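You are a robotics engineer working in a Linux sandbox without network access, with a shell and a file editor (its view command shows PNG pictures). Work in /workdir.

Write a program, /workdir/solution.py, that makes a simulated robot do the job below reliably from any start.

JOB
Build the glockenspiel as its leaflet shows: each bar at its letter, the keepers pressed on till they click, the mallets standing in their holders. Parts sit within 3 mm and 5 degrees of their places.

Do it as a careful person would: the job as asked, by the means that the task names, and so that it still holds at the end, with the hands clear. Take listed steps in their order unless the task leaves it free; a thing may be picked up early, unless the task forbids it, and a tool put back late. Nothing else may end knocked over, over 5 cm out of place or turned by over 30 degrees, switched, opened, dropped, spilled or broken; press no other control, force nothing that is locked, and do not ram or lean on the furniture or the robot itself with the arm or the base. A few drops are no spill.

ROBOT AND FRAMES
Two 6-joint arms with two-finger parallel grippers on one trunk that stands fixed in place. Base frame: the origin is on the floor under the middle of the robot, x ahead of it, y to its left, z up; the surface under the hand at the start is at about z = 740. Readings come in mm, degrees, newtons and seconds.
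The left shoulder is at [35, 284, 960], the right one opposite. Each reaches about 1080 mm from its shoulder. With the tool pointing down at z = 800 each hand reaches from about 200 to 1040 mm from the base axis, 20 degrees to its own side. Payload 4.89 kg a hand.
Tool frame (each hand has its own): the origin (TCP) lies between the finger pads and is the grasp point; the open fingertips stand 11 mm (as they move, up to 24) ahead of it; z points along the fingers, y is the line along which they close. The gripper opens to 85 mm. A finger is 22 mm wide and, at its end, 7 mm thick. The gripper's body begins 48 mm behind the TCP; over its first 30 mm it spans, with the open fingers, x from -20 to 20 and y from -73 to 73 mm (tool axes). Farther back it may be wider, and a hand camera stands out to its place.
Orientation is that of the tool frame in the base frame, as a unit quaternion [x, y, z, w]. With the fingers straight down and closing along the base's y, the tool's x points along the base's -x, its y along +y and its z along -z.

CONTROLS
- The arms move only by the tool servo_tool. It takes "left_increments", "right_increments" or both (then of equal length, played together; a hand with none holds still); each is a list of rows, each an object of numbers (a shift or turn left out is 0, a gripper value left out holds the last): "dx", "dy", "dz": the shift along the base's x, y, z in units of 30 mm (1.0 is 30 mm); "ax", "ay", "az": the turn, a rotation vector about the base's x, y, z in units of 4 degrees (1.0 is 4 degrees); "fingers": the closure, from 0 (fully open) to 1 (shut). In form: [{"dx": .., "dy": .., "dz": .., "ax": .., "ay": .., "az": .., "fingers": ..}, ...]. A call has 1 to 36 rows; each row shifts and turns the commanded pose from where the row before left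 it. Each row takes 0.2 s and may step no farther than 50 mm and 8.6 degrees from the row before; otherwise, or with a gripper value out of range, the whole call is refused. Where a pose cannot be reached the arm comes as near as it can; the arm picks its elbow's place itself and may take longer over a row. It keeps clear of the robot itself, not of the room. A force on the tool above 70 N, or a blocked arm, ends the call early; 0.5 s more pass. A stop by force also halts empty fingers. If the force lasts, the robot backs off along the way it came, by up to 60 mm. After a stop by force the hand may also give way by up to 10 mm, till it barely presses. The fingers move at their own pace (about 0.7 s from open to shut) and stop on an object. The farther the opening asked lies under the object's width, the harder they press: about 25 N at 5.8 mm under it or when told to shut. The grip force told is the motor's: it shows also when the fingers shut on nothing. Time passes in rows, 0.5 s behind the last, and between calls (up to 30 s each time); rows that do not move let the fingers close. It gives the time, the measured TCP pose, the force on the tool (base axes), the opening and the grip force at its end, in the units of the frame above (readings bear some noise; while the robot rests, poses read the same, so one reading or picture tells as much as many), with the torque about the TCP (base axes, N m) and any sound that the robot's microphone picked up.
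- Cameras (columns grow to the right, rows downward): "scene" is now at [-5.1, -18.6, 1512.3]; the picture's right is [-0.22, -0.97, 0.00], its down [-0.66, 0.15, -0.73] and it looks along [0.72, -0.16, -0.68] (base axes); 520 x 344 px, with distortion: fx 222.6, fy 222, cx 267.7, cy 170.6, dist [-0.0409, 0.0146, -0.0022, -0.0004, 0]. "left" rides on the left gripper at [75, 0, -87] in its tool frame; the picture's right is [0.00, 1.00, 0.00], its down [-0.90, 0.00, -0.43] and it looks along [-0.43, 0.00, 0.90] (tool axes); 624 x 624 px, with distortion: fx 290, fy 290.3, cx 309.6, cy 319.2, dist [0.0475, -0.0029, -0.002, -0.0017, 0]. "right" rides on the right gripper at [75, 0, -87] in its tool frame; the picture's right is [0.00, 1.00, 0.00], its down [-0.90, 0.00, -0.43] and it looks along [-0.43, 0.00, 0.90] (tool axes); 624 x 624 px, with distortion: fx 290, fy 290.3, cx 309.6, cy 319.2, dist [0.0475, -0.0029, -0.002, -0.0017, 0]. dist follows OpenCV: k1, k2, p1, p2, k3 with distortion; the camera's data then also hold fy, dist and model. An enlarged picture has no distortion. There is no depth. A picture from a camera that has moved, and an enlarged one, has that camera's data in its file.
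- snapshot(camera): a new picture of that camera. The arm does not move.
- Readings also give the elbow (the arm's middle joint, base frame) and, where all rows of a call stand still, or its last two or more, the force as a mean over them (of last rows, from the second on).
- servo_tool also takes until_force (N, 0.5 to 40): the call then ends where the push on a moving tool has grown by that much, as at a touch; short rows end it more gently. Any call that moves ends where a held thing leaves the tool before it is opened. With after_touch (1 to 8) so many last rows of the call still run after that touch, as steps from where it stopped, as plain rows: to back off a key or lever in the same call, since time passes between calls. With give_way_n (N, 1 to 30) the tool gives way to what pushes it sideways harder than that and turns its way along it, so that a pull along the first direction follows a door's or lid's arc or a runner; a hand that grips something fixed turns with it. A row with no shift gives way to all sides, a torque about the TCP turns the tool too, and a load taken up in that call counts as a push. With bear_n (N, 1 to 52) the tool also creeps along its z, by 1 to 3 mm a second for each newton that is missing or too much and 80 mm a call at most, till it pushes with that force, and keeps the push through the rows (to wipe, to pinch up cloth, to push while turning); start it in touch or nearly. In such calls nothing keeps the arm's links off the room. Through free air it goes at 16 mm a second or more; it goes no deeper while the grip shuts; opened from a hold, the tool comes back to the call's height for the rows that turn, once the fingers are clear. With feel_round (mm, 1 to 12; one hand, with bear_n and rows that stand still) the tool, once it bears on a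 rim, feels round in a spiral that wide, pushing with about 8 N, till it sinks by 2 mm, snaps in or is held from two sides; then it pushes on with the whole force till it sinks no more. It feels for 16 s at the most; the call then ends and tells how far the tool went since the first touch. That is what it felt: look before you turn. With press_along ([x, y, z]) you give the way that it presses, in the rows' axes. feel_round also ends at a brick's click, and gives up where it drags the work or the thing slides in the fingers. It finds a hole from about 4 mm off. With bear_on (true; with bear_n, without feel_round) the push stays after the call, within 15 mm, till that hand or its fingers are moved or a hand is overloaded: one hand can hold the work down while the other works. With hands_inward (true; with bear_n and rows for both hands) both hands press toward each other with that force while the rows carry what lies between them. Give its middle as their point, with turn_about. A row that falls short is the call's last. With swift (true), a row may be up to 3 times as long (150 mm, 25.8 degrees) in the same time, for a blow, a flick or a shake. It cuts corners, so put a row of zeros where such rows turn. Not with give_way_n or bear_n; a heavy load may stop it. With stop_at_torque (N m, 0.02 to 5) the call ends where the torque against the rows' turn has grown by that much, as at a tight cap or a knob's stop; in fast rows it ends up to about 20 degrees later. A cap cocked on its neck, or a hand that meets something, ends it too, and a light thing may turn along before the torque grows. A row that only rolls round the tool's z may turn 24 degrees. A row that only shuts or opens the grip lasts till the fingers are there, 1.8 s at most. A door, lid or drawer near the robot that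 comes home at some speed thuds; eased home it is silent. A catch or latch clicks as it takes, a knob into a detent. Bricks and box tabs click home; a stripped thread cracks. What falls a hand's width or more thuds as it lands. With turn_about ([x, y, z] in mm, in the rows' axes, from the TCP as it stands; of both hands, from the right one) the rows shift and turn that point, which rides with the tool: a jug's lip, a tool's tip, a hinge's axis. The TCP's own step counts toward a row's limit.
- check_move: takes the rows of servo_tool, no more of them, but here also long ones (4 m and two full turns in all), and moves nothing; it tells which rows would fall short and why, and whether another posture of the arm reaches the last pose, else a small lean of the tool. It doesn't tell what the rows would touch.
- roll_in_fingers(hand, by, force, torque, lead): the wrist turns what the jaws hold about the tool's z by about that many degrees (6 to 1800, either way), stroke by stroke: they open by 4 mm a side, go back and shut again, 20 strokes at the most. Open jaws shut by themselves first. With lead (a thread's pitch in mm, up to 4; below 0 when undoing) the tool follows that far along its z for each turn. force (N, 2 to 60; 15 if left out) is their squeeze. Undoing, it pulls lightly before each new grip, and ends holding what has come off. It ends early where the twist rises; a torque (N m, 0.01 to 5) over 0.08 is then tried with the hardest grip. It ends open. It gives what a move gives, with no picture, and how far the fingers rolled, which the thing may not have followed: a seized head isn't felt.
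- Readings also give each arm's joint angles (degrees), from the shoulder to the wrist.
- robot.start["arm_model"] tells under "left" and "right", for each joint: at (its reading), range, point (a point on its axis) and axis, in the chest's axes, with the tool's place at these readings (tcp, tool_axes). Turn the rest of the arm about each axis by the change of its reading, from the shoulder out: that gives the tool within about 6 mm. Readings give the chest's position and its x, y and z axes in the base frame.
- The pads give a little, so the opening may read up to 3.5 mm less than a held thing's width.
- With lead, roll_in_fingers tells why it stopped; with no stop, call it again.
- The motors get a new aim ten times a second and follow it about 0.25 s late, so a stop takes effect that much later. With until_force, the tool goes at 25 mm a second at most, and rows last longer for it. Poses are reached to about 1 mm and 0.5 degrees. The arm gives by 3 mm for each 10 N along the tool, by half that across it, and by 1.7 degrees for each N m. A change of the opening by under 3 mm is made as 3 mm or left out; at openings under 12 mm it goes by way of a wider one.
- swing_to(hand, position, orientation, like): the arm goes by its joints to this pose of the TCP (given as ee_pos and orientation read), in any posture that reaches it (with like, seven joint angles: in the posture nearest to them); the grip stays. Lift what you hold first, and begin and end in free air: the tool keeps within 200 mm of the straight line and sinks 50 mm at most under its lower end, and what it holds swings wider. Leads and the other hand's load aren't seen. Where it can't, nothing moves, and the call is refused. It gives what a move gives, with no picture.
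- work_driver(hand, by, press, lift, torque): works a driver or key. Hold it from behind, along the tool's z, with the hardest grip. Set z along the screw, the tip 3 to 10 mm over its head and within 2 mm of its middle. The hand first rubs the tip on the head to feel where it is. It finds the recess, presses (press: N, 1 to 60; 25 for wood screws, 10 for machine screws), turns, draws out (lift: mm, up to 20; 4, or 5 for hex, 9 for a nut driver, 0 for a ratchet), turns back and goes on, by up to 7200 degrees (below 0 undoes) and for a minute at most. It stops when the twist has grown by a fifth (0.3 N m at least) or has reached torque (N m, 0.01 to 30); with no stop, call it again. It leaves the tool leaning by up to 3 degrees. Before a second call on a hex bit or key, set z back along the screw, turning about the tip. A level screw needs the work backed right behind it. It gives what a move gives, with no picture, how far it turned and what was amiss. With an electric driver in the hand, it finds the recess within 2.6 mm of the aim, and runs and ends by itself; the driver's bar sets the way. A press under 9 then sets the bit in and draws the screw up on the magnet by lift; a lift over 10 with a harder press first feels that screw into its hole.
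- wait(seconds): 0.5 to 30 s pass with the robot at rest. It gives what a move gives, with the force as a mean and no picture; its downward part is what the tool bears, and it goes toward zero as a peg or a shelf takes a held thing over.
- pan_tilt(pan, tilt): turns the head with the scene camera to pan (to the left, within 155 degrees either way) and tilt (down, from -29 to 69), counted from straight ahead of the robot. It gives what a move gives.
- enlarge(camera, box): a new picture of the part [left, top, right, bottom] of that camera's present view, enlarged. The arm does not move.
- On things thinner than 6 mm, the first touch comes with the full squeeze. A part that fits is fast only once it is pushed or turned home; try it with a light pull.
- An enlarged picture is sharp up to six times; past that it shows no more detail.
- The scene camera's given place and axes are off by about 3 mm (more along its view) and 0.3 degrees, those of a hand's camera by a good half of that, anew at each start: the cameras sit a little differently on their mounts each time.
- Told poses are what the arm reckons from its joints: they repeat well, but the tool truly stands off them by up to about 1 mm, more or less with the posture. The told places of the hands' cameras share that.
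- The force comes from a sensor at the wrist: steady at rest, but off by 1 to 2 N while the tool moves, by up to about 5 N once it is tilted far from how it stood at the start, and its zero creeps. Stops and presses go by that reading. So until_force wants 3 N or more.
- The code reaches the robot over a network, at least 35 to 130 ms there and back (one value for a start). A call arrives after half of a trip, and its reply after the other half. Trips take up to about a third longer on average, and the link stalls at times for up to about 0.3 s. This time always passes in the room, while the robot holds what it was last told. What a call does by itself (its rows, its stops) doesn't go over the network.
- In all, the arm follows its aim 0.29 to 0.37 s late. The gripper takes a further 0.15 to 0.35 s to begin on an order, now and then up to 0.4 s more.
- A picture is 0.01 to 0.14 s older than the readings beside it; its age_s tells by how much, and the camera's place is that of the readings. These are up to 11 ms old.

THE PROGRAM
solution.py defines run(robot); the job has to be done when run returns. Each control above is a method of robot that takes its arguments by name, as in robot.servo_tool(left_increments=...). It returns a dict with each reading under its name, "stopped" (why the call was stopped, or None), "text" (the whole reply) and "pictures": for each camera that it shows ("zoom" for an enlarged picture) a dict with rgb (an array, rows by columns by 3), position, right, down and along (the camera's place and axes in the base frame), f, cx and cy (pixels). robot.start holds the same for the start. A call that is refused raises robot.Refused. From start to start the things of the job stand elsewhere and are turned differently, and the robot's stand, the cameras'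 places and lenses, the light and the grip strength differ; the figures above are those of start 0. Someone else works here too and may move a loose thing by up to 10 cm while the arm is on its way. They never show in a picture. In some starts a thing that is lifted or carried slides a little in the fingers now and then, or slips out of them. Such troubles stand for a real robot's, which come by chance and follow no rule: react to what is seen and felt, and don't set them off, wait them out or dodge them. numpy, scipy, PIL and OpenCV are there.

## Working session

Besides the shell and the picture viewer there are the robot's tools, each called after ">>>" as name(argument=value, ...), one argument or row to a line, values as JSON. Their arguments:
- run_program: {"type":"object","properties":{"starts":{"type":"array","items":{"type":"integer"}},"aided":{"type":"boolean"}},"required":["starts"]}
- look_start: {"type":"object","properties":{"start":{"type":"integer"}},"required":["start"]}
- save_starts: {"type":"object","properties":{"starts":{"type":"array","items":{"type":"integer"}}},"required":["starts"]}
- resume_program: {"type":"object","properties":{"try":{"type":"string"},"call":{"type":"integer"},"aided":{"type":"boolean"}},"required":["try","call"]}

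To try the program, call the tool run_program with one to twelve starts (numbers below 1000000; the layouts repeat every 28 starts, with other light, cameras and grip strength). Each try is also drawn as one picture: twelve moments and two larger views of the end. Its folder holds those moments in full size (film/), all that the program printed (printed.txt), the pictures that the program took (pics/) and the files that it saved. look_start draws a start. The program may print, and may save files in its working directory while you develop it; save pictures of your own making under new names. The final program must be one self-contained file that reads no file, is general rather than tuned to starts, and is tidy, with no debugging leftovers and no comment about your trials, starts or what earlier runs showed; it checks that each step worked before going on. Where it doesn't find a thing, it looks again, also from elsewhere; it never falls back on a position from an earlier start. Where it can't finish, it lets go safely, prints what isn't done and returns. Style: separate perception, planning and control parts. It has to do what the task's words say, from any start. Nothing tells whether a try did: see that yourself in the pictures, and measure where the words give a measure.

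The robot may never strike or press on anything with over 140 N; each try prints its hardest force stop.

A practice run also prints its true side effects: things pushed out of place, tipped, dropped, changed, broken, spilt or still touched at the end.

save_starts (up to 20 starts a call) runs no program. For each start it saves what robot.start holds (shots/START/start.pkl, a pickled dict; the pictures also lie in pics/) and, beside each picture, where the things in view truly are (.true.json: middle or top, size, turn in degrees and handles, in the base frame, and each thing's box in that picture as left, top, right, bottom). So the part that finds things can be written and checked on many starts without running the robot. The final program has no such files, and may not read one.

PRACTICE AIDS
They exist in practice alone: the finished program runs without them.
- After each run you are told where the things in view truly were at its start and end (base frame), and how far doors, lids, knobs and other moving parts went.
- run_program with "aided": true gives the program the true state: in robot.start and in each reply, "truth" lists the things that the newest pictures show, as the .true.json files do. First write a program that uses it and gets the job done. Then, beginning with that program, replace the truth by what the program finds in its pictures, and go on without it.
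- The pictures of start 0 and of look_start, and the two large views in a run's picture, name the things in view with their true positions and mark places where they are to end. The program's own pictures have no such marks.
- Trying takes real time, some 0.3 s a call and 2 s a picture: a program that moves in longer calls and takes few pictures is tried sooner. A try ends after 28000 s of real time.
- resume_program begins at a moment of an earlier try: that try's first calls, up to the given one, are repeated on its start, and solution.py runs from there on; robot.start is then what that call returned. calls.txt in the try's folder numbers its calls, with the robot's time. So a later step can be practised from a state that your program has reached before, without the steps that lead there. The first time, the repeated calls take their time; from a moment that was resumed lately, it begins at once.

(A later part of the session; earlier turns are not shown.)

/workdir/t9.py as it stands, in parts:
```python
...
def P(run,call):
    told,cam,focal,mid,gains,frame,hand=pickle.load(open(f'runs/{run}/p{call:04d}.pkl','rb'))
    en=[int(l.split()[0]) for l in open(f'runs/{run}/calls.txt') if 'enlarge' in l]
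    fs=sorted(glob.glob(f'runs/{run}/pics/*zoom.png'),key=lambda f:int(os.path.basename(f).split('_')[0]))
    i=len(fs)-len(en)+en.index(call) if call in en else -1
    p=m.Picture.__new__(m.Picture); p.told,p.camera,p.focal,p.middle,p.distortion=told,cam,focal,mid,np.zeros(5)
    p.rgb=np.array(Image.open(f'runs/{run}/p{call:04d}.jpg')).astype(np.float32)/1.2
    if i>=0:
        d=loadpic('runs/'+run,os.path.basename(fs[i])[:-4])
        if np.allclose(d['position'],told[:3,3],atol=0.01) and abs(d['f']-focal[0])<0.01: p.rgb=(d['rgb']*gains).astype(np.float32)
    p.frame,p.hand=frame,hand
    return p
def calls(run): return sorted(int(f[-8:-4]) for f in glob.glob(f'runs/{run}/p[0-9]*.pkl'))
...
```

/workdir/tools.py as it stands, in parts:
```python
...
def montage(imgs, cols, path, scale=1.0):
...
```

>>> run_program(
  starts=[112,113,114,115,116,117,118,119,120,121,122,123],
)

```text
start 112: the program ran to its end; ended at 1028 s after 598 calls; force stops 0; side effects: none; picture: runs/061_start112/film.png
truly, at the start (base frame, mm): felt strip middle [763.0, -264.0, 753.0], turned -90.0 degrees; mallet middle [652.0, -243.0, 761.0], turned 0.0 degrees; felt strip middle [726.0, -264.0, 753.0], turned -90.0 degrees; mallet middle [687.0, -275.0, 761.0], turned 180.0 degrees; low c note bar middle [829.0, 23.0, 758.0], turned 0.0 degrees; d note bar middle [886.0, -551.0, 758.0], turned 0.0 degrees; e note bar middle [943.0, 23.0, 758.0], turned 0.0 degrees; f note bar middle [772.0, -551.0, 758.0], turned 0.0 degrees; g note bar middle [772.0, 23.0, 758.0], turned 0.0 degrees; a note bar middle [943.0, -551.0, 758.0], turned 0.0 degrees; b note bar middle [886.0, 23.0, 758.0], turned 0.0 degrees; high c note bar middle [829.0, -551.0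, 758.0], turned 0.0 degrees; rubber keeper middle [708.0, -49.0, 755.0], turned -90.0 degrees; rubber keeper middle [731.0, -452.0, 755.0], turned 2.0 degrees; rubber keeper middle [668.0, -6.0, 755.0], turned -90.0 degrees; rubber keeper middle [668.0, -522.0, 755.0], turned -90.0 degrees
truly, at the end (base frame, mm): felt strip middle [940.0, -244.0, 785.0], turned -93.0 degrees; mallet middle [913.0, -425.0, 869.0], turned 19.0 degrees; felt strip middle [841.0, -245.0, 785.0], turned -87.0 degrees; mallet middle [861.0, -425.0, 869.0], turned 165.0 degrees; low c note bar middle [890.0, -111.0, 792.0], turned 90.0 degrees; d note bar middle [889.0, -149.0, 792.0], turned 90.0 degrees; e note bar middle [889.0, -187.0, 792.0], turned -90.0 degrees; f note bar middle [891.0, -225.0, 792.0], turned 90.0 degrees; g note bar middle [891.0, -263.0, 792.0], turned 90.0 degrees; a note bar middle [890.0, -301.0, 792.0], turned -90.0 degrees; b note bar middle [890.0, -340.0, 792.0], turned -90.0 degrees; high c note bar middle [890.0, -377.0, 792.0], turned 90.0 degrees; rubber keeper middle [931.0, -149.0, 802.0], turned -89.0 degrees; rubber keeper middle [929.0, -187.0, 802.0], turned -89.0 degrees; rubber keeper middle [934.0, -111.0, 802.0], turned 21.0 degrees; rubber keeper middle [928.0, -225.0, 802.0], turned -131.0 degrees
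near felt strip: a move was stopped: stopped in row 4 (right hand): the held thing left the tool; the commanded pose is now the measured one
F bar: a move was stopped: stopped in row 7 (right hand): the held thing left the tool; the commanded pose is now the measured one
The glockenspiel is built.

start 113: the program ran to its end; ended at 1080 s after 601 calls; force stops 0; side effects: none; picture: runs/061_start113/film.png
truly, at the start (base frame, mm): felt strip middle [763.0, -214.0, 753.0], turned -90.0 degrees; mallet middle [652.0, -193.0, 761.0], turned 0.0 degrees; felt strip middle [726.0, -214.0, 753.0], turned -90.0 degrees; mallet middle [687.0, -225.0, 761.0], turned 180.0 degrees; low c note bar middle [829.0, 73.0, 758.0], turned 0.0 degrees; d note bar middle [886.0, -501.0, 758.0], turned 0.0 degrees; e note bar middle [943.0, 73.0, 758.0], turned 0.0 degrees; f note bar middle [772.0, -501.0, 758.0], turned 0.0 degrees; g note bar middle [772.0, 73.0, 758.0], turned 0.0 degrees; a note bar middle [943.0, -501.0, 758.0], turned 0.0 degrees; b note bar middle [886.0, 73.0, 758.0], turned 0.0 degrees; high c note bar middle [829.0, -501.0, 758.0], turned 0.0 degrees; rubber keeper middle [699.0, -55.0, 755.0], turned 171.0 degrees; rubber keeper middle [691.0, -369.0, 755.0], turned 60.0 degrees; rubber keeper middle [668.0, 44.0, 755.0], turned -90.0 degrees; rubber keeper middle [651.0, -448.0, 755.0], turned 56.0 degrees
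truly, at the end (base frame, mm): felt strip middle [843.0, -195.0, 785.0], turned -87.0 degrees; mallet middle [913.0, -376.0, 869.0], turned 15.0 degrees; felt strip middle [941.0, -195.0, 785.0], turned -93.0 degrees; mallet middle [861.0, -377.0, 869.0], turned 164.0 degrees; low c note bar middle [892.0, -62.0, 792.0], turned -90.0 degrees; d note bar middle [892.0, -100.0, 792.0], turned 90.0 degrees; e note bar middle [891.0, -138.0, 792.0], turned -90.0 degrees; f note bar middle [892.0, -176.0, 792.0], turned 90.0 degrees; g note bar middle [892.0, -214.0, 792.0], turned 90.0 degrees; a note bar middle [891.0, -252.0, 792.0], turned 90.0 degrees; b note bar middle [892.0, -290.0, 792.0], turned -90.0 degrees; high c note bar middle [892.0, -328.0, 792.0], turned 91.0 degrees; rubber keeper middle [933.0, -100.0, 802.0], turned 168.0 degrees; rubber keeper middle [931.0, -138.0, 802.0], turned -91.0 degrees; rubber keeper middle [935.0, -62.0, 802.0], turned 172.0 degrees; rubber keeper middle [929.0, -176.0, 802.0], turned 113.0 degrees
F bar: a move was stopped: stopped in row 5 (right hand): the held thing left the tool; the commanded pose is now the measured one
keeper of F: a move was stopped: stopped in row 13 (right hand): the held thing left the tool; the commanded pose is now the measured one
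The glockenspiel is built.

start 114: the program ran to its end; ended at 1106 s after 599 calls; force stops 0; side effects: none; picture: runs/061_start114/film.png
truly, at the start (base frame, mm): felt strip middle [763.0, -114.0, 753.0], turned -90.0 degrees; mallet middle [652.0, -93.0, 761.0], turned 0.0 degrees; felt strip middle [726.0, -114.0, 753.0], turned -90.0 degrees; mallet middle [687.0, -125.0, 761.0], turned 180.0 degrees; low c note bar middle [829.0, 173.0, 758.0], turned 0.0 degrees; d note bar middle [886.0, -401.0, 758.0], turned 0.0 degrees; e note bar middle [943.0, 173.0, 758.0], turned 0.0 degrees; f note bar middle [772.0, -401.0, 758.0], turned 0.0 degrees; g note bar middle [772.0, 173.0, 758.0], turned 0.0 degrees; a note bar middle [943.0, -401.0, 758.0], turned 0.0 degrees; b note bar middle [886.0, 173.0, 758.0], turned 0.0 degrees; high c note bar middle [829.0, -401.0, 758.0], turned 0.0 degrees; rubber keeper middle [691.0, 24.0, 755.0], turned -157.0 degrees; rubber keeper middle [708.0, -329.0, 755.0], turned -90.0 degrees; rubber keeper middle [668.0, 144.0, 755.0], turned -90.0 degrees; rubber keeper middle [668.0, -372.0, 755.0], turned -90.0 degrees
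truly, at the end (base frame, mm): felt strip middle [940.0, -93.0, 785.0], turned -92.0 degrees; mallet middle [921.0, -276.0, 869.0], turned 16.0 degrees; felt strip middle [841.0, -93.0, 785.0], turned -87.0 degrees; mallet middle [861.0, -274.0, 869.0], turned 164.0 degrees; low c note bar middle [890.0, 41.0, 792.0], turned -90.0 degrees; d note bar middle [889.0, 2.0, 792.0], turned -90.0 degrees; e note bar middle [889.0, -35.0, 792.0], turned -90.0 degrees; f note bar middle [890.0, -73.0, 792.0], turned 90.0 degrees; g note bar middle [891.0, -111.0, 792.0], turned -90.0 degrees; a note bar middle [890.0, -149.0, 792.0], turned -90.0 degrees; b note bar middle [890.0, -187.0, 792.0], turned -90.0 degrees; high c note bar middle [891.0, -226.0, 792.0], turned 91.0 degrees; rubber keeper middle [931.0, 2.0, 802.0], turned -156.0 degrees; rubber keeper middle [929.0, -36.0, 802.0], turned -91.0 degrees; rubber keeper middle [934.0, 40.0, 802.0], turned -90.0 degrees; rubber keeper middle [928.0, -74.0, 802.0], turned -160.0 degrees
B bar: a move was stopped: stopped in row 5 (left hand): the held thing left the tool; the commanded pose is now the measured one
keeper of G: a move was stopped: stopped in row 8 (right hand): the held thing left the tool; the commanded pose is now the measured one
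keeper of high C: the keeper is no longer where it was
The glockenspiel is built.

start 115: the program ran to its end; ended at 1015 s after 557 calls; force stops 0; side effects: none; picture: runs/061_start115/film.png
truly, at the start (base frame, mm): felt strip middle [763.0, -214.0, 753.0], turned -90.0 degrees; mallet middle [652.0, -193.0, 761.0], turned 0.0 degrees; felt strip middle [726.0, -214.0, 753.0], turned -90.0 degrees; mallet middle [687.0, -225.0, 761.0], turned 180.0 degrees; low c note bar middle [829.0, 73.0, 758.0], turned 0.0 degrees; d note bar middle [886.0, -501.0, 758.0], turned 0.0 degrees; e note bar middle [943.0, 73.0, 758.0], turned 0.0 degrees; f note bar middle [772.0, -501.0, 758.0], turned 0.0 degrees; g note bar middle [772.0, 73.0, 758.0], turned 0.0 degrees; a note bar middle [943.0, -501.0, 758.0], turned 0.0 degrees; b note bar middle [886.0, 73.0, 758.0], turned 0.0 degrees; high c note bar middle [829.0, -501.0, 758.0], turned 0.0 degrees; rubber keeper middle [690.0, 6.0, 755.0], turned 51.0 degrees; rubber keeper middle [699.0, -454.0, 755.0], turned -145.0 degrees; rubber keeper middle [668.0, 44.0, 755.0], turned -90.0 degrees; rubber keeper middle [668.0, -472.0, 755.0], turned -90.0 degrees
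truly, at the end (base frame, mm): felt strip middle [842.0, -196.0, 785.0], turned -87.0 degrees; mallet middle [913.0, -376.0, 869.0], turned 19.0 degrees; felt strip middle [940.0, -195.0, 785.0], turned -93.0 degrees; mallet middle [860.0, -376.0, 869.0], turned 164.0 degrees; low c note bar middle [892.0, -62.0, 792.0], turned 90.0 degrees; d note bar middle [891.0, -99.0, 792.0], turned 90.0 degrees; e note bar middle [891.0, -137.0, 792.0], turned 90.0 degrees; f note bar middle [891.0, -175.0, 792.0], turned 90.0 degrees; g note bar middle [891.0, -214.0, 792.0], turned 90.0 degrees; a note bar middle [890.0, -251.0, 792.0], turned 90.0 degrees; b note bar middle [891.0, -289.0, 792.0], turned -90.0 degrees; high c note bar middle [890.0, -328.0, 792.0], turned 90.0 degrees; rubber keeper middle [933.0, -100.0, 802.0], turned 52.0 degrees; rubber keeper middle [929.0, -176.0, 802.0], turned -91.0 degrees; rubber keeper middle [935.0, -62.0, 802.0], turned -10.0 degrees; rubber keeper middle [931.0, -138.0, 802.0], turned -91.0 degrees
far felt strip: something is in the way of the fingers at the felt strip
The glockenspiel is built.

start 116: the program ran to its end; ended at 962 s after 560 calls; force stops 0; side effects: none; picture: runs/061_start116/film.png
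truly, at the start (base frame, mm): felt strip middle [763.0, -264.0, 753.0], turned -90.0 degrees; mallet middle [652.0, -243.0, 761.0], turned 0.0 degrees; felt strip middle [726.0, -264.0, 753.0], turned -90.0 degrees; mallet middle [687.0, -275.0, 761.0], turned -180.0 degrees; low c note bar middle [829.0, 23.0, 758.0], turned 0.0 degrees; d note bar middle [886.0, -551.0, 758.0], turned 0.0 degrees; e note bar middle [943.0, 23.0, 758.0], turned 0.0 degrees; f note bar middle [772.0, -551.0, 758.0], turned 0.0 degrees; g note bar middle [772.0, 23.0, 758.0], turned 0.0 degrees; a note bar middle [943.0, -551.0, 758.0], turned 0.0 degrees; b note bar middle [886.0, 23.0, 758.0], turned 0.0 degrees; high c note bar middle [829.0, -551.0, 758.0], turned 0.0 degrees; rubber keeper middle [699.0, -132.0, 755.0], turned 62.0 degrees; rubber keeper middle [703.0, -445.0, 755.0], turned -70.0 degrees; rubber keeper middle [668.0, -6.0, 755.0], turned -90.0 degrees; rubber keeper middle [653.0, -549.0, 755.0], turned 36.0 degrees
truly, at the end (base frame, mm): felt strip middle [940.0, -244.0, 785.0], turned -93.0 degrees; mallet middle [912.0, -425.0, 869.0], turned 19.0 degrees; felt strip middle [842.0, -245.0, 785.0], turned -87.0 degrees; mallet middle [861.0, -426.0, 869.0], turned 164.0 degrees; low c note bar middle [891.0, -111.0, 792.0], turned -90.0 degrees; d note bar middle [890.0, -149.0, 792.0], turned -90.0 degrees; e note bar middle [890.0, -186.0, 792.0], turned -90.0 degrees; f note bar middle [890.0, -224.0, 792.0], turned -90.0 degrees; g note bar middle [891.0, -262.0, 792.0], turned -90.0 degrees; a note bar middle [890.0, -301.0, 792.0], turned -90.0 degrees; b note bar middle [892.0, -338.0, 792.0], turned -90.0 degrees; high c note bar middle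 [891.0, -377.0, 792.0], turned 90.0 degrees; rubber keeper middle [932.0, -149.0, 802.0], turned 65.0 degrees; rubber keeper middle [930.0, -187.0, 802.0], turned -89.0 degrees; rubber keeper middle [934.0, -111.0, 802.0], turned 3.0 degrees; rubber keeper middle [929.0, -225.0, 802.0], turned -88.0 degrees
The glockenspiel is built.

start 117: the program ran to its end; ended at 1118 s after 569 calls; force stops 0; side effects: none; picture: runs/061_start117/film.png
truly, at the start (base frame, mm): felt strip middle [813.0, -164.0, 753.0], turned -90.0 degrees; mallet middle [702.0, -143.0, 761.0], turned 0.0 degrees; felt strip middle [776.0, -164.0, 753.0], turned -90.0 degrees; mallet middle [737.0, -175.0, 761.0], turned -180.0 degrees; low c note bar middle [879.0, 123.0, 758.0], turned 0.0 degrees; d note bar middle [936.0, -451.0, 758.0], turned 0.0 degrees; e note bar middle [993.0, 123.0, 758.0], turned 0.0 degrees; f note bar middle [822.0, -451.0, 758.0], turned 0.0 degrees; g note bar middle [822.0, 123.0, 758.0], turned 0.0 degrees; a note bar middle [993.0, -451.0, 758.0], turned 0.0 degrees; b note bar middle [936.0, 123.0, 758.0], turned 0.0 degrees; high c note bar middle [879.0, -451.0, 758.0], turned 0.0 degrees; rubber keeper middle [752.0, 72.0, 755.0], turned 129.0 degrees; rubber keeper middle [709.0, 120.0, 755.0], turned -98.0 degrees; rubber keeper middle [718.0, -422.0, 755.0], turned -90.0 degrees; rubber keeper middle [763.0, 178.0, 755.0], turned -65.0 degrees
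truly, at the end (base frame, mm): felt strip middle [991.0, -145.0, 785.0], turned -93.0 degrees; mallet middle [962.0, -326.0, 869.0], turned 13.0 degrees; felt strip middle [893.0, -146.0, 785.0], turned -87.0 degrees; mallet middle [911.0, -326.0, 869.0], turned 165.0 degrees; low c note bar middle [941.0, -11.0, 792.0], turned 90.0 degrees; d note bar middle [941.0, -50.0, 792.0], turned -90.0 degrees; e note bar middle [942.0, -87.0, 792.0], turned -90.0 degrees; f note bar middle [941.0, -125.0, 792.0], turned -90.0 degrees; g note bar middle [941.0, -164.0, 792.0], turned -90.0 degrees; a note bar middle [941.0, -201.0, 792.0], turned 90.0 degrees; b note bar middle [942.0, -239.0, 792.0], turned -90.0 degrees; high c note bar middle [941.0, -278.0, 792.0], turned -90.0 degrees; rubber keeper middle [983.0, -50.0, 802.0], turned 144.0 degrees; rubber keeper middle [981.0, -88.0, 802.0], turned -85.0 degrees; rubber keeper middle [985.0, -12.0, 802.0], turned -90.0 degrees; rubber keeper middle [979.0, -126.0, 802.0], turned -22.0 degrees
The glockenspiel is built.

start 118: the program ran to its end; ended at 984 s after 524 calls; force stops 0; side effects: none; picture: runs/061_start118/film.png
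truly, at the start (base frame, mm): felt strip middle [763.0, -164.0, 753.0], turned -90.0 degrees; mallet middle [652.0, -143.0, 761.0], turned 0.0 degrees; felt strip middle [726.0, -164.0, 753.0], turned -90.0 degrees; mallet middle [687.0, -175.0, 761.0], turned 180.0 degrees; low c note bar middle [829.0, 123.0, 758.0], turned 0.0 degrees; d note bar middle [886.0, -451.0, 758.0], turned 0.0 degrees; e note bar middle [943.0, 123.0, 758.0], turned 0.0 degrees; f note bar middle [772.0, -451.0, 758.0], turned 0.0 degrees; g note bar middle [772.0, 123.0, 758.0], turned 0.0 degrees; a note bar middle [943.0, -451.0, 758.0], turned 0.0 degrees; b note bar middle [886.0, 123.0, 758.0], turned 0.0 degrees; high c note bar middle [829.0, -451.0, 758.0], turned 0.0 degrees; rubber keeper middle [720.0, 46.0, 755.0], turned -48.0 degrees; rubber keeper middle [715.0, -395.0, 755.0], turned -66.0 degrees; rubber keeper middle [681.0, 71.0, 755.0], turned -7.0 degrees; rubber keeper middle [668.0, -422.0, 755.0], turned -90.0 degrees
truly, at the end (base frame, mm): felt strip middle [842.0, -146.0, 785.0], turned -87.0 degrees; mallet middle [911.0, -326.0, 869.0], turned 15.0 degrees; felt strip middle [940.0, -146.0, 785.0], turned -93.0 degrees; mallet middle [860.0, -326.0, 869.0], turned 166.0 degrees; low c note bar middle [891.0, -11.0, 792.0], turned -90.0 degrees; d note bar middle [891.0, -49.0, 792.0], turned -90.0 degrees; e note bar middle [891.0, -87.0, 792.0], turned 90.0 degrees; f note bar middle [891.0, -125.0, 792.0], turned -90.0 degrees; g note bar middle [891.0, -163.0, 792.0], turned -90.0 degrees; a note bar middle [890.0, -202.0, 792.0], turned -90.0 degrees; b note bar middle [889.0, -239.0, 792.0], turned -90.0 degrees; high c note bar middle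 [889.0, -278.0, 792.0], turned -90.0 degrees; rubber keeper middle [933.0, -50.0, 802.0], turned -48.0 degrees; rubber keeper middle [929.0, -126.0, 804.0], turned -11.0 degrees; rubber keeper middle [935.0, -12.0, 802.0], turned -128.0 degrees; rubber keeper middle [930.0, -88.0, 804.0], turned -25.0 degrees
The glockenspiel is built.

start 119: the program ran to its end; ended at 934 s after 507 calls; force stops 0; side effects: none; picture: runs/061_start119/film.png
truly, at the start (base frame, mm): felt strip middle [763.0, -214.0, 753.0], turned -90.0 degrees; mallet middle [652.0, -193.0, 761.0], turned 0.0 degrees; felt strip middle [726.0, -214.0, 753.0], turned -90.0 degrees; mallet middle [687.0, -225.0, 761.0], turned 180.0 degrees; low c note bar middle [829.0, 73.0, 758.0], turned 0.0 degrees; d note bar middle [886.0, -501.0, 758.0], turned 0.0 degrees; e note bar middle [943.0, 73.0, 758.0], turned 0.0 degrees; f note bar middle [772.0, -501.0, 758.0], turned 0.0 degrees; g note bar middle [772.0, 73.0, 758.0], turned 0.0 degrees; a note bar middle [943.0, -501.0, 758.0], turned 0.0 degrees; b note bar middle [886.0, 73.0, 758.0], turned 0.0 degrees; high c note bar middle [829.0, -501.0, 758.0], turned 0.0 degrees; rubber keeper middle [699.0, -41.0, 755.0], turned -23.0 degrees; rubber keeper middle [702.0, -450.0, 755.0], turned -122.0 degrees; rubber keeper middle [668.0, 44.0, 755.0], turned -90.0 degrees; rubber keeper middle [649.0, -495.0, 755.0], turned 78.0 degrees
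truly, at the end (base frame, mm): felt strip middle [843.0, -195.0, 785.0], turned -87.0 degrees; mallet middle [913.0, -376.0, 869.0], turned 16.0 degrees; felt strip middle [941.0, -195.0, 785.0], turned -93.0 degrees; mallet middle [861.0, -376.0, 869.0], turned 165.0 degrees; low c note bar middle [892.0, -62.0, 792.0], turned -90.0 degrees; d note bar middle [892.0, -101.0, 792.0], turned 90.0 degrees; e note bar middle [891.0, -137.0, 792.0], turned -90.0 degrees; f note bar middle [891.0, -175.0, 792.0], turned 90.0 degrees; g note bar middle [890.0, -215.0, 792.0], turned 90.0 degrees; a note bar middle [890.0, -251.0, 792.0], turned 90.0 degrees; b note bar middle [890.0, -289.0, 792.0], turned -90.0 degrees; high c note bar middle [891.0, -329.0, 792.0], turned 90.0 degrees; rubber keeper middle [933.0, -100.0, 802.0], turned -22.0 degrees; rubber keeper middle [930.0, -138.0, 802.0], turned -90.0 degrees; rubber keeper middle [935.0, -62.0, 802.0], turned -135.0 degrees; rubber keeper middle [929.0, -176.0, 802.0], turned -82.0 degrees
The glockenspiel is built.

start 120: the program ran to its end; ended at 1036 s after 543 calls; force stops 0; side effects: none; picture: runs/061_start120/film.png
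truly, at the start (base frame, mm): felt strip middle [813.0, -64.0, 753.0], turned -90.0 degrees; mallet middle [702.0, -43.0, 761.0], turned 0.0 degrees; felt strip middle [776.0, -64.0, 753.0], turned -90.0 degrees; mallet middle [737.0, -75.0, 761.0], turned 180.0 degrees; low c note bar middle [879.0, 223.0, 758.0], turned 0.0 degrees; d note bar middle [936.0, -351.0, 758.0], turned 0.0 degrees; e note bar middle [993.0, 223.0, 758.0], turned 0.0 degrees; f note bar middle [822.0, -351.0, 758.0], turned 0.0 degrees; g note bar middle [822.0, 223.0, 758.0], turned 0.0 degrees; a note bar middle [993.0, -351.0, 758.0], turned 0.0 degrees; b note bar middle [936.0, 223.0, 758.0], turned 0.0 degrees; high c note bar middle [879.0, -351.0, 758.0], turned 0.0 degrees; rubber keeper middle [745.0, 85.0, 755.0], turned -8.0 degrees; rubber keeper middle [780.0, -268.0, 755.0], turned 104.0 degrees; rubber keeper middle [718.0, 194.0, 755.0], turned -90.0 degrees; rubber keeper middle [718.0, -322.0, 755.0], turned -90.0 degrees
truly, at the end (base frame, mm): felt strip middle [991.0, -46.0, 785.0], turned 87.0 degrees; mallet middle [963.0, -227.0, 869.0], turned 14.0 degrees; felt strip middle [893.0, -46.0, 785.0], turned -87.0 degrees; mallet middle [912.0, -226.0, 869.0], turned 165.0 degrees; low c note bar middle [941.0, 88.0, 792.0], turned -90.0 degrees; d note bar middle [941.0, 50.0, 792.0], turned 90.0 degrees; e note bar middle [941.0, 12.0, 792.0], turned 90.0 degrees; f note bar middle [941.0, -25.0, 792.0], turned 90.0 degrees; g note bar middle [941.0, -65.0, 792.0], turned -90.0 degrees; a note bar middle [941.0, -102.0, 792.0], turned 90.0 degrees; b note bar middle [941.0, -139.0, 792.0], turned 90.0 degrees; high c note bar middle [942.0, -178.0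, 792.0], turned 90.0 degrees; rubber keeper middle [983.0, 50.0, 802.0], turned -28.0 degrees; rubber keeper middle [981.0, 12.0, 802.0], turned -90.0 degrees; rubber keeper middle [986.0, 88.0, 802.0], turned -84.0 degrees; rubber keeper middle [980.0, -26.0, 802.0], turned 56.0 degrees
The glockenspiel is built.

start 121: the program ran to its end; ended at 890 s after 500 calls; force stops 0; side effects: none; picture: runs/061_start121/film.png
truly, at the start (base frame, mm): felt strip middle [763.0, -264.0, 753.0], turned -90.0 degrees; mallet middle [652.0, -243.0, 761.0], turned 0.0 degrees; felt strip middle [726.0, -264.0, 753.0], turned -90.0 degrees; mallet middle [687.0, -275.0, 761.0], turned -180.0 degrees; low c note bar middle [829.0, 23.0, 758.0], turned 0.0 degrees; d note bar middle [886.0, -551.0, 758.0], turned 0.0 degrees; e note bar middle [943.0, 23.0, 758.0], turned 0.0 degrees; f note bar middle [772.0, -551.0, 758.0], turned 0.0 degrees; g note bar middle [772.0, 23.0, 758.0], turned 0.0 degrees; a note bar middle [943.0, -551.0, 758.0], turned 0.0 degrees; b note bar middle [886.0, 23.0, 758.0], turned 0.0 degrees; high c note bar middle [829.0, -551.0, 758.0], turned 0.0 degrees; rubber keeper middle [689.0, -113.0, 755.0], turned 179.0 degrees; rubber keeper middle [737.0, -477.0, 755.0], turned 139.0 degrees; rubber keeper middle [668.0, -6.0, 755.0], turned -90.0 degrees; rubber keeper middle [668.0, -522.0, 755.0], turned -90.0 degrees
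truly, at the end (base frame, mm): felt strip middle [940.0, -244.0, 785.0], turned -93.0 degrees; mallet middle [913.0, -425.0, 869.0], turned 15.0 degrees; felt strip middle [842.0, -244.0, 785.0], turned -87.0 degrees; mallet middle [861.0, -425.0, 869.0], turned 165.0 degrees; low c note bar middle [890.0, -110.0, 792.0], turned -90.0 degrees; d note bar middle [889.0, -148.0, 792.0], turned -90.0 degrees; e note bar middle [890.0, -186.0, 792.0], turned -90.0 degrees; f note bar middle [890.0, -224.0, 792.0], turned -90.0 degrees; g note bar middle [890.0, -262.0, 792.0], turned -90.0 degrees; a note bar middle [890.0, -300.0, 792.0], turned -90.0 degrees; b note bar middle [890.0, -338.0, 792.0], turned -90.0 degrees; high c note bar middle [890.0, -377.0, 792.0], turned -90.0 degrees; rubber keeper middle [932.0, -148.0, 802.0], turned 178.0 degrees; rubber keeper middle [929.0, -186.0, 802.0], turned -90.0 degrees; rubber keeper middle [934.0, -110.0, 802.0], turned 37.0 degrees; rubber keeper middle [928.0, -224.0, 802.0], turned -94.0 degrees
The glockenspiel is built.

start 122: the program ran to its end; ended at 271 s after 126 calls; force stops 0; side effects: none; picture: runs/061_start122/film.png
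truly, at the start (base frame, mm): felt strip middle [763.0, -114.0, 753.0], turned -90.0 degrees; mallet middle [652.0, -93.0, 761.0], turned 0.0 degrees; felt strip middle [726.0, -114.0, 753.0], turned -90.0 degrees; mallet middle [687.0, -125.0, 761.0], turned 180.0 degrees; low c note bar middle [829.0, 173.0, 758.0], turned 0.0 degrees; d note bar middle [886.0, -401.0, 758.0], turned 0.0 degrees; e note bar middle [943.0, 173.0, 758.0], turned 0.0 degrees; f note bar middle [772.0, -401.0, 758.0], turned 0.0 degrees; g note bar middle [772.0, 173.0, 758.0], turned 0.0 degrees; a note bar middle [943.0, -401.0, 758.0], turned 0.0 degrees; b note bar middle [886.0, 173.0, 758.0], turned 0.0 degrees; high c note bar middle [829.0, -401.0, 758.0], turned 0.0 degrees; rubber keeper middle [683.0, 49.0, 755.0], turned 167.0 degrees; rubber keeper middle [740.0, -288.0, 755.0], turned 37.0 degrees; rubber keeper middle [659.0, 78.0, 755.0], turned -22.0 degrees; rubber keeper middle [663.0, -333.0, 755.0], turned -82.0 degrees
truly, at the end (base frame, mm): felt strip middle [742.0, -50.0, 753.0], turned -90.0 degrees; mallet middle [652.0, -93.0, 761.0], turned 0.0 degrees; felt strip middle [726.0, -114.0, 753.0], turned -90.0 degrees; mallet middle [687.0, -125.0, 761.0], turned 180.0 degrees; low c note bar middle [829.0, 173.0, 758.0], turned 0.0 degrees; d note bar middle [886.0, -401.0, 758.0], turned 0.0 degrees; e note bar middle [943.0, 173.0, 758.0], turned 0.0 degrees; f note bar middle [772.0, -401.0, 758.0], turned 0.0 degrees; g note bar middle [772.0, 173.0, 758.0], turned 0.0 degrees; a note bar middle [943.0, -401.0, 758.0], turned 0.0 degrees; b note bar middle [886.0, 173.0, 758.0], turned 0.0 degrees; high c note bar middle [829.0, -401.0, 758.0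], turned 0.0 degrees; rubber keeper middle [683.0, 49.0, 755.0], turned 167.0 degrees; rubber keeper middle [740.0, -288.0, 755.0], turned 37.0 degrees; rubber keeper middle [659.0, 78.0, 755.0], turned -22.0 degrees; rubber keeper middle [663.0, -333.0, 755.0], turned -82.0 degrees
far felt strip: something is in the way of the fingers at the felt strip
far felt strip: something is in the way of the fingers at the felt strip
far felt strip: something is in the way of the fingers at the felt strip
far felt strip: something is in the way of the fingers at the felt strip
far felt strip: something is in the way of the fingers at the felt strip
far felt strip: something is in the way of the fingers at the felt strip
far felt strip: something is in the way of the fingers at the felt strip
far felt strip: something is in the way of the fingers at the felt strip
far felt strip: something is in the way of the fingers at the felt strip
far felt strip: something is in the way of the fingers at the felt strip
far felt strip: something is in the way of the fingers at the felt strip
far felt strip: something is in the way of the fingers at the felt strip
Not finished: the far felt strip could not be put in.
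Not put in: far felt strip.
Not put in: near felt strip.
Not put in: low C bar.
Not put in: D bar.
Not put in: E bar.
Not put in: F bar.
Not put in: G bar.
Not put in: A bar.
Not put in: B bar.
Not put in: high C bar.
Not put in: keeper of low C.
Not put in: keeper of D.
Not put in: keeper of E.
Not put in: keeper of F.
Not put in: keeper of G.
Not put in: keeper of A.
Not put in: keeper of B.
Not put in: keeper of high C.
Not put in: far mallet.
Not put in: near mallet.

start 123: the program ran to its end; ended at 1017 s after 572 calls; force stops 0; side effects: none; picture: runs/061_start123/film.png
truly, at the start (base frame, mm): felt strip middle [813.0, -214.0, 753.0], turned -90.0 degrees; mallet middle [702.0, -193.0, 761.0], turned 0.0 degrees; felt strip middle [776.0, -214.0, 753.0], turned -90.0 degrees; mallet middle [737.0, -225.0, 761.0], turned 180.0 degrees; low c note bar middle [879.0, 73.0, 758.0], turned 0.0 degrees; d note bar middle [936.0, -501.0, 758.0], turned 0.0 degrees; e note bar middle [993.0, 73.0, 758.0], turned 0.0 degrees; f note bar middle [822.0, -501.0, 758.0], turned 0.0 degrees; g note bar middle [822.0, 73.0, 758.0], turned 0.0 degrees; a note bar middle [993.0, -501.0, 758.0], turned 0.0 degrees; b note bar middle [936.0, 73.0, 758.0], turned 0.0 degrees; high c note bar middle [879.0, -501.0, 758.0], turned 0.0 degrees; rubber keeper middle [737.0, -1.0, 755.0], turned 32.0 degrees; rubber keeper middle [780.0, -391.0, 755.0], turned 127.0 degrees; rubber keeper middle [718.0, 44.0, 755.0], turned -90.0 degrees; rubber keeper middle [718.0, -472.0, 755.0], turned -90.0 degrees
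truly, at the end (base frame, mm): felt strip middle [991.0, -195.0, 785.0], turned -93.0 degrees; mallet middle [963.0, -377.0, 869.0], turned 15.0 degrees; felt strip middle [893.0, -195.0, 785.0], turned -87.0 degrees; mallet middle [912.0, -376.0, 869.0], turned 164.0 degrees; low c note bar middle [941.0, -62.0, 792.0], turned -90.0 degrees; d note bar middle [941.0, -100.0, 792.0], turned -90.0 degrees; e note bar middle [941.0, -137.0, 792.0], turned -90.0 degrees; f note bar middle [941.0, -175.0, 792.0], turned -90.0 degrees; g note bar middle [942.0, -215.0, 792.0], turned -90.0 degrees; a note bar middle [941.0, -251.0, 792.0], turned 90.0 degrees; b note bar middle [941.0, -289.0, 792.0], turned 90.0 degrees; high c note bar middle [941.0, -328.0, 792.0], turned -90.0 degrees; rubber keeper middle [983.0, -100.0, 802.0], turned 24.0 degrees; rubber keeper middle [981.0, -138.0, 802.0], turned -75.0 degrees; rubber keeper middle [985.0, -62.0, 802.0], turned -90.0 degrees; rubber keeper middle [979.0, -176.0, 802.0], turned -152.0 degrees
The glockenspiel is built.
```

```bash
cd /workdir; ls runs/061_start114 runs/061_start114/pics | head -20; ls runs/061_start114/pics | tail -24 | tr '\n' ' '; tail -75 runs/061_start114/calls.txt | awk '{printf "%s:%s:%s ", $1,$2,substr($4,1,3)}'
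```

```text
runs/061_start114:
calls.txt
film
film.png
pics
printed.txt
solution.py

runs/061_start114/pics:
000_left.json
000_left.png
000_right.json
000_right.png
000_scene.json
000_scene.png
005_zoom.json
005_zoom.png
009_zoom.json
009_zoom.png
011_zoom.json
608_zoom.json 608_zoom.png 610_zoom.json 610_zoom.png 613_zoom.json 613_zoom.png 621_zoom.json 621_zoom.png 625_zoom.json 625_zoom.png 626_zoom.json 626_zoom.png 634_zoom.json 634_zoom.png 635_zoom.json 635_zoom.png 638_zoom.json 638_zoom.png 639_zoom.json 639_zoom.png 650_zoom.json 650_zoom.png 651_zoom.json 651_zoom.png 525:974.0:ser 526:974.1:enl 527:975.2:ser 528:978.9:ser 529:979.9:ser 530:981.2:ser 531:982.7:ser 532:984.4:ser 533:992.4:ser 534:993.8:ser 535:993.9:enl 536:995.0:ser 537:996.1:ser 538:997.3:ser 539:997.3:enl 540:997.4:enl 541:998.6:ser 542:1000.1:ser 543:1001.1:ser 544:1009.0:ser 545:1010.3:ser 546:1011.4:ser 547:1014.2:ser 548:1014.3:enl 549:1014.4:enl 550:1017.3:ser 551:1017.4:enl 552:1019.9:ser 553:1020.0:enl 554:1023.0:ser 555:1023.0:enl 556:1024.3:ser 557:1024.3:enl 558:1032.2:ser 559:1032.2:enl 560:1033.3:ser 561:1037.0:ser 562:1038.5:ser 563:1040.0:ser 564:1041.3:ser 565:1049.2:ser 566:1050.3:ser 567:1050.3:enl 568:1051.5:ser 569:1052.5:ser 570:1057.3:ser 571:1057.4:enl 572:1057.5:enl 573:1058.7:ser 574:1060.0:ser 575:1061.0:ser 576:1069.0:ser 577:1070.2:ser 578:1071.5:ser 579:1075.0:ser 580:1075.1:enl 581:1075.2:enl 582:1076.5:ser 583:1077.5:ser 584:1077.6:enl 585:1077.7:enl 586:1082.1:ser 587:1083.3:ser 588:1085.2:ser 589:1087.6:ser 590:1089.7:ser 591:1090.8:ser 592:1092.9:ser 593:1094.4:ser 594:1098.7:ser 595:1098.7:enl 596:1098.8:enl 597:1100.1:ser 598:1101.2:ser 599:1105.7:ser 
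```

View /workdir/runs/061_start114/film.png

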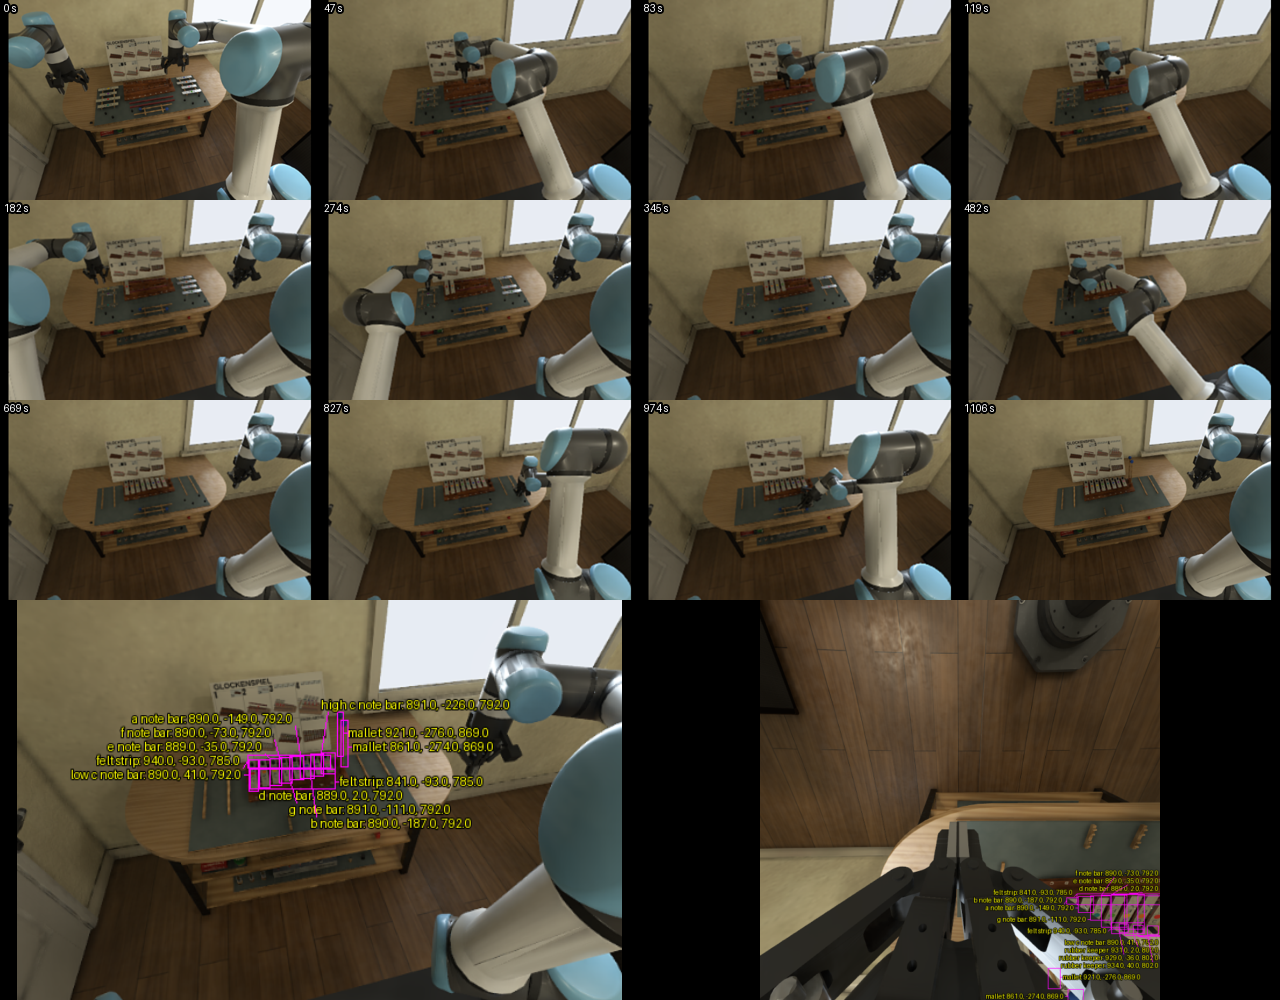

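```bash
cd /workdir && cat > mp.py <<'E'
from tools import *
import sys
ims=[]
for a in sys.argv[1:]:
    if '_start' in a: run=a; continue
    fs=sorted(glob.glob(f'runs/{run}/pics/*_zoom.png'),key=lambda f:int(f.split('/')[-1].split('_')[0]))
    enl=[int(l.split()[0]) for l in open(f'runs/{run}/calls.txt') if 'enlarge' in l]
    i=int(a); i=i if i<0 else enl.index(i)
    im=np.array(Image.open(fs[i]))[:,:,:3].copy(); im=np.clip(im*1.4,0,255).astype(np.uint8)
    cv2.putText(im,str(enl[i]),(5,25),0,0.9,(255,255,0),2)
    ims.append(cv2.resize(im,(624,624)))
montage(ims,3 if len(ims) in (3,5,6) else min(4,len(ims)),'v/a.png',0.7 if len(ims) in (4,7,8) else 0.9)
E
ls runs/061_start114/pics/*zoom.png | wc -l; grep -c enlarge runs/061_start114/calls.txt; python3 mp.py 061_start114 539 540 548 549 581 596
```

```text
175
175
```

View /workdir/v/a.png

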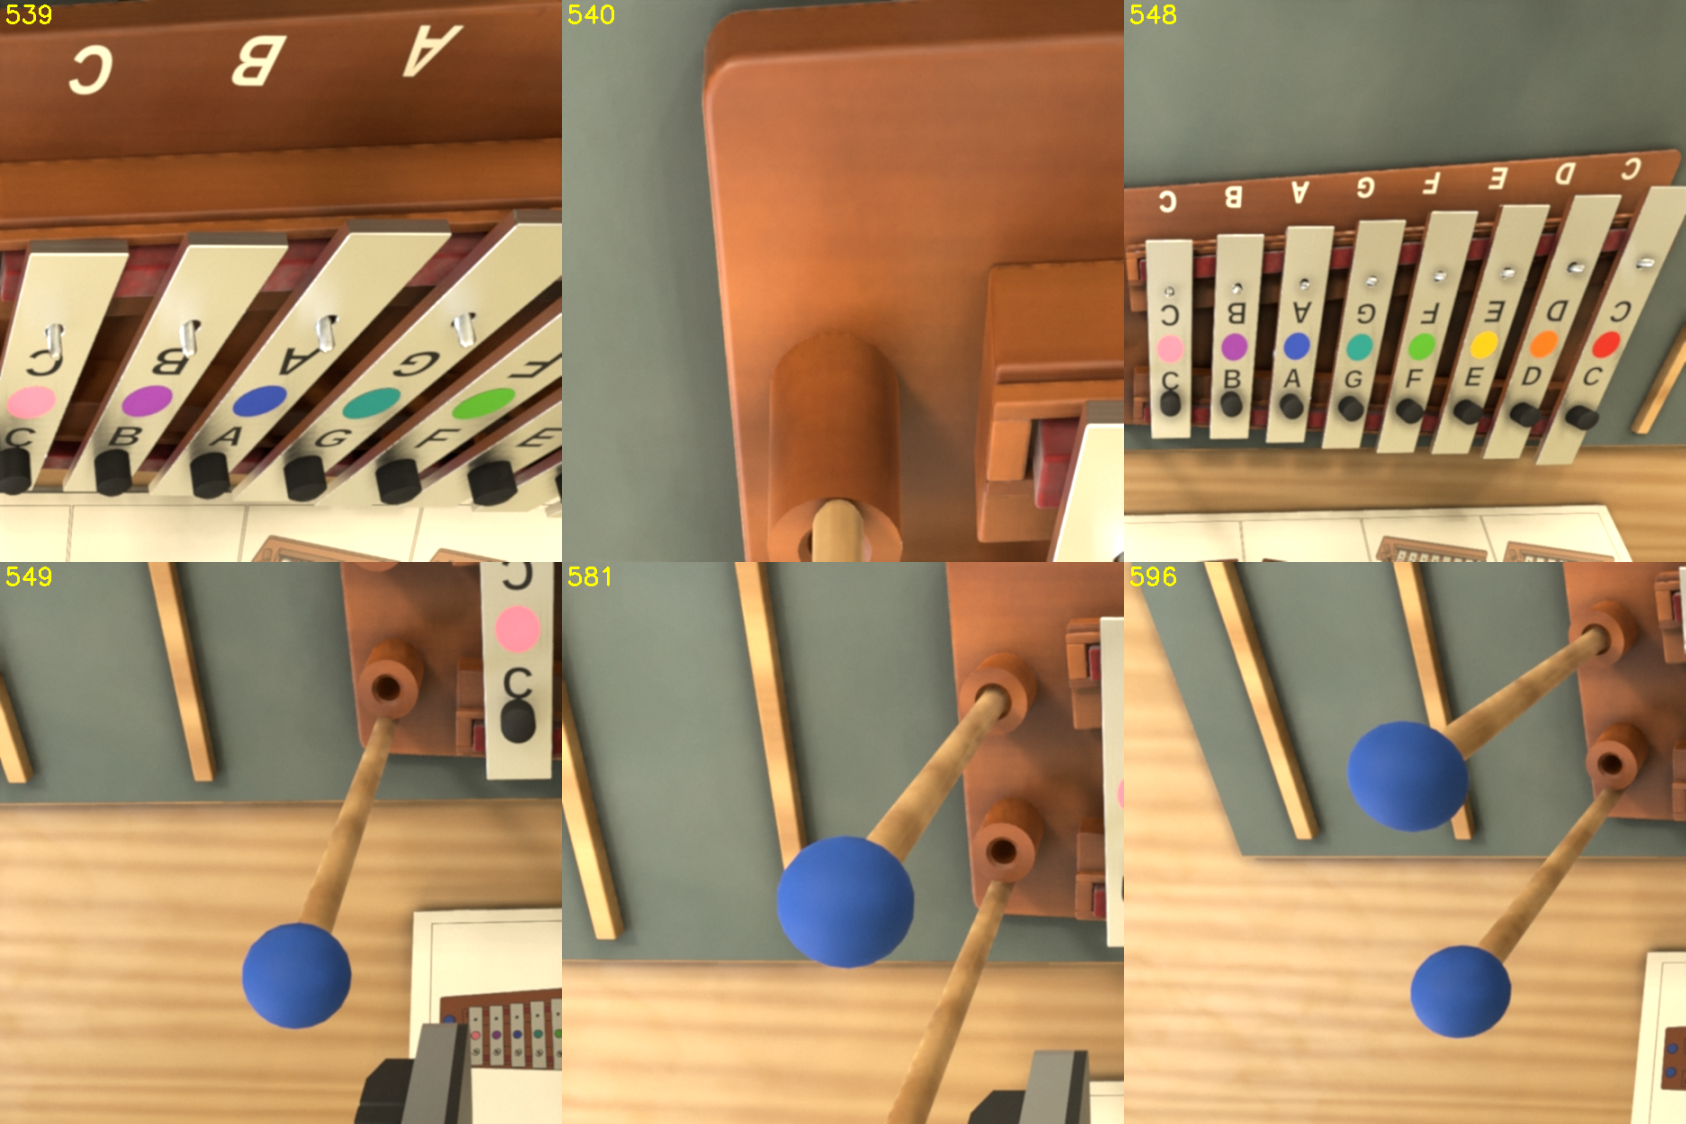

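```bash
cd /workdir && awk '$1>=275 && $1<=450 {printf "%s:%.1f%s ", $1,$2-p,($4=="enlarge"?"E":""); } {p=$2}' runs/061_start118/calls.txt | fold -w 220; echo; grep -h "fit end" runs/04[19]_*/log.txt | sed -E 's/.*fit end s([0-9.]+).* d \[(.*)\] tip.*/\1/' | sort | tr '\n' ' '; echo; grep -h -B2 "fit end" runs/04[19]_*/log.txt | grep until | sed -E 's/.*\} \[ *[-0-9.]+ +[-0-9.]+ +([0-9.]+).*/\1/' | sort -n | tr '\n' ' '; echo; grep -h "heard" runs/04[19]_*/log.txt | sed -E "s/.*(\{.*\}).*(heard[^|]*).*/\1 \2/" | sort | uniq -c
```

```text
275:0.1E 276:0.2E 277:3.6 278:0.1E 279:1.9E 280:0.3E 281:1.0E 282:1.9 283:0.1E 284:6.6 285:4.6 286:0.1E 287:1.2 288:3.9 289:1.4 290:1.5 291:2.1 292:2.0 293:0.1E 294:0.1E 295:1.4 296:1.1 297:4.0 298:1.8 299:2.2 300:1.1 30
1:2.6 302:0.1E 303:5.9 304:5.3 305:0.1E 306:1.2 307:1.2 308:4.0 309:1.3 310:1.5 311:2.0 312:2.0 313:0.1E 314:0.1E 315:1.4 316:3.7 317:1.8 318:2.5 319:1.2 320:3.4 321:0.1E 322:4.8 323:0.1E 324:1.2 325:4.0 326:1.1 327:1.6 
328:1.5 329:3.6 330:1.9 331:0.1E 332:0.1E 333:1.4 334:3.8 335:1.7 336:2.2 337:1.1 338:2.8 339:0.1E 340:2.3 341:0.1E 342:1.2 343:3.9 344:1.1 345:1.2 346:1.5 347:1.6 348:2.6 349:1.9 350:0.1E 351:0.2E 352:1.5 353:1.1 354:3.
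7 355:1.8 356:1.7 357:2.7 358:1.1 359:2.3 360:0.2E 361:2.2E 362:2.1E 363:0.3E 364:1.9 365:0.1E 366:0.2E 367:0.8E 368:6.8E 369:8.5 370:0.1E 371:0.9E 372:1.5E 373:0.3E 374:2.7 375:0.1E 376:2.3 377:0.1E 378:3.9 379:1.2 380:
1.2 381:1.3 382:1.5 383:3.2 384:1.9 385:0.1E 386:0.2E 387:1.4 388:1.2 389:3.6 390:1.8 391:2.1 392:1.2 393:3.6 394:0.0E 395:2.2 396:0.1E 397:1.2 398:3.7 399:1.6 400:1.5 401:3.0 402:1.8 403:0.1E 404:0.1E 405:1.6 406:1.1 40
7:3.8 408:1.8 409:2.2 410:1.1 411:3.8 412:0.1E 413:4.1 414:0.1E 415:1.2 416:3.8 417:1.3 418:1.5 419:3.2 420:1.6 421:0.1E 422:0.1E 423:1.8 424:3.8 425:1.8 426:2.2 427:1.1 428:3.0 429:0.1E 430:2.0 431:0.1E 432:1.2 433:1.2 
434:1.1 435:1.2 436:3.7 437:1.4 438:1.5 439:2.2 440:1.7 441:0.1E 442:0.2E 443:1.6 444:3.7 445:1.8 446:2.2 447:1.2 448:2.7 449:0.1E 450:2.9 
0.60 0.62 0.62 0.65 0.65 0.65 0.65 0.66 0.66 0.67 0.67 0.67 0.68 0.68 0.68 0.68 0.68 0.68 0.69 0.70 0.70 0.71 0.71 0.71 0.72 0.72 0.72 0.72 0.72 0.73 0.74 0.74 0.74 0.74 0.75 0.75 0.76 0.76 0.77 0.77 0.77 0.77 0.78 0.78 0.78 0.78 0.79 0.79 
126.96 127.48 127.54 127.9 127.93 127.99 128.04 128.28 128.37 128.4 128.45 128.62 128.62 128.75 128.87 128.92 128.93 128.95 129.09 129.12 129.14 129.15 129.32 129.33 129.34 129.62 129.64 129.73 129.76 129.77 130.04 130.06 130.11 130.14 130.19 130.33 130.38 130.45 130.49 130.54 130.61 130.77 130.79 131.01 131.35 131.47 131.7 131.87 
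      1 {'bear_n': 10, 'feel_round': 4} heard: snap 
    191 {'bear_n': 22} heard: snap
      3 {} heard: pop
      2 {} heard: snap
```

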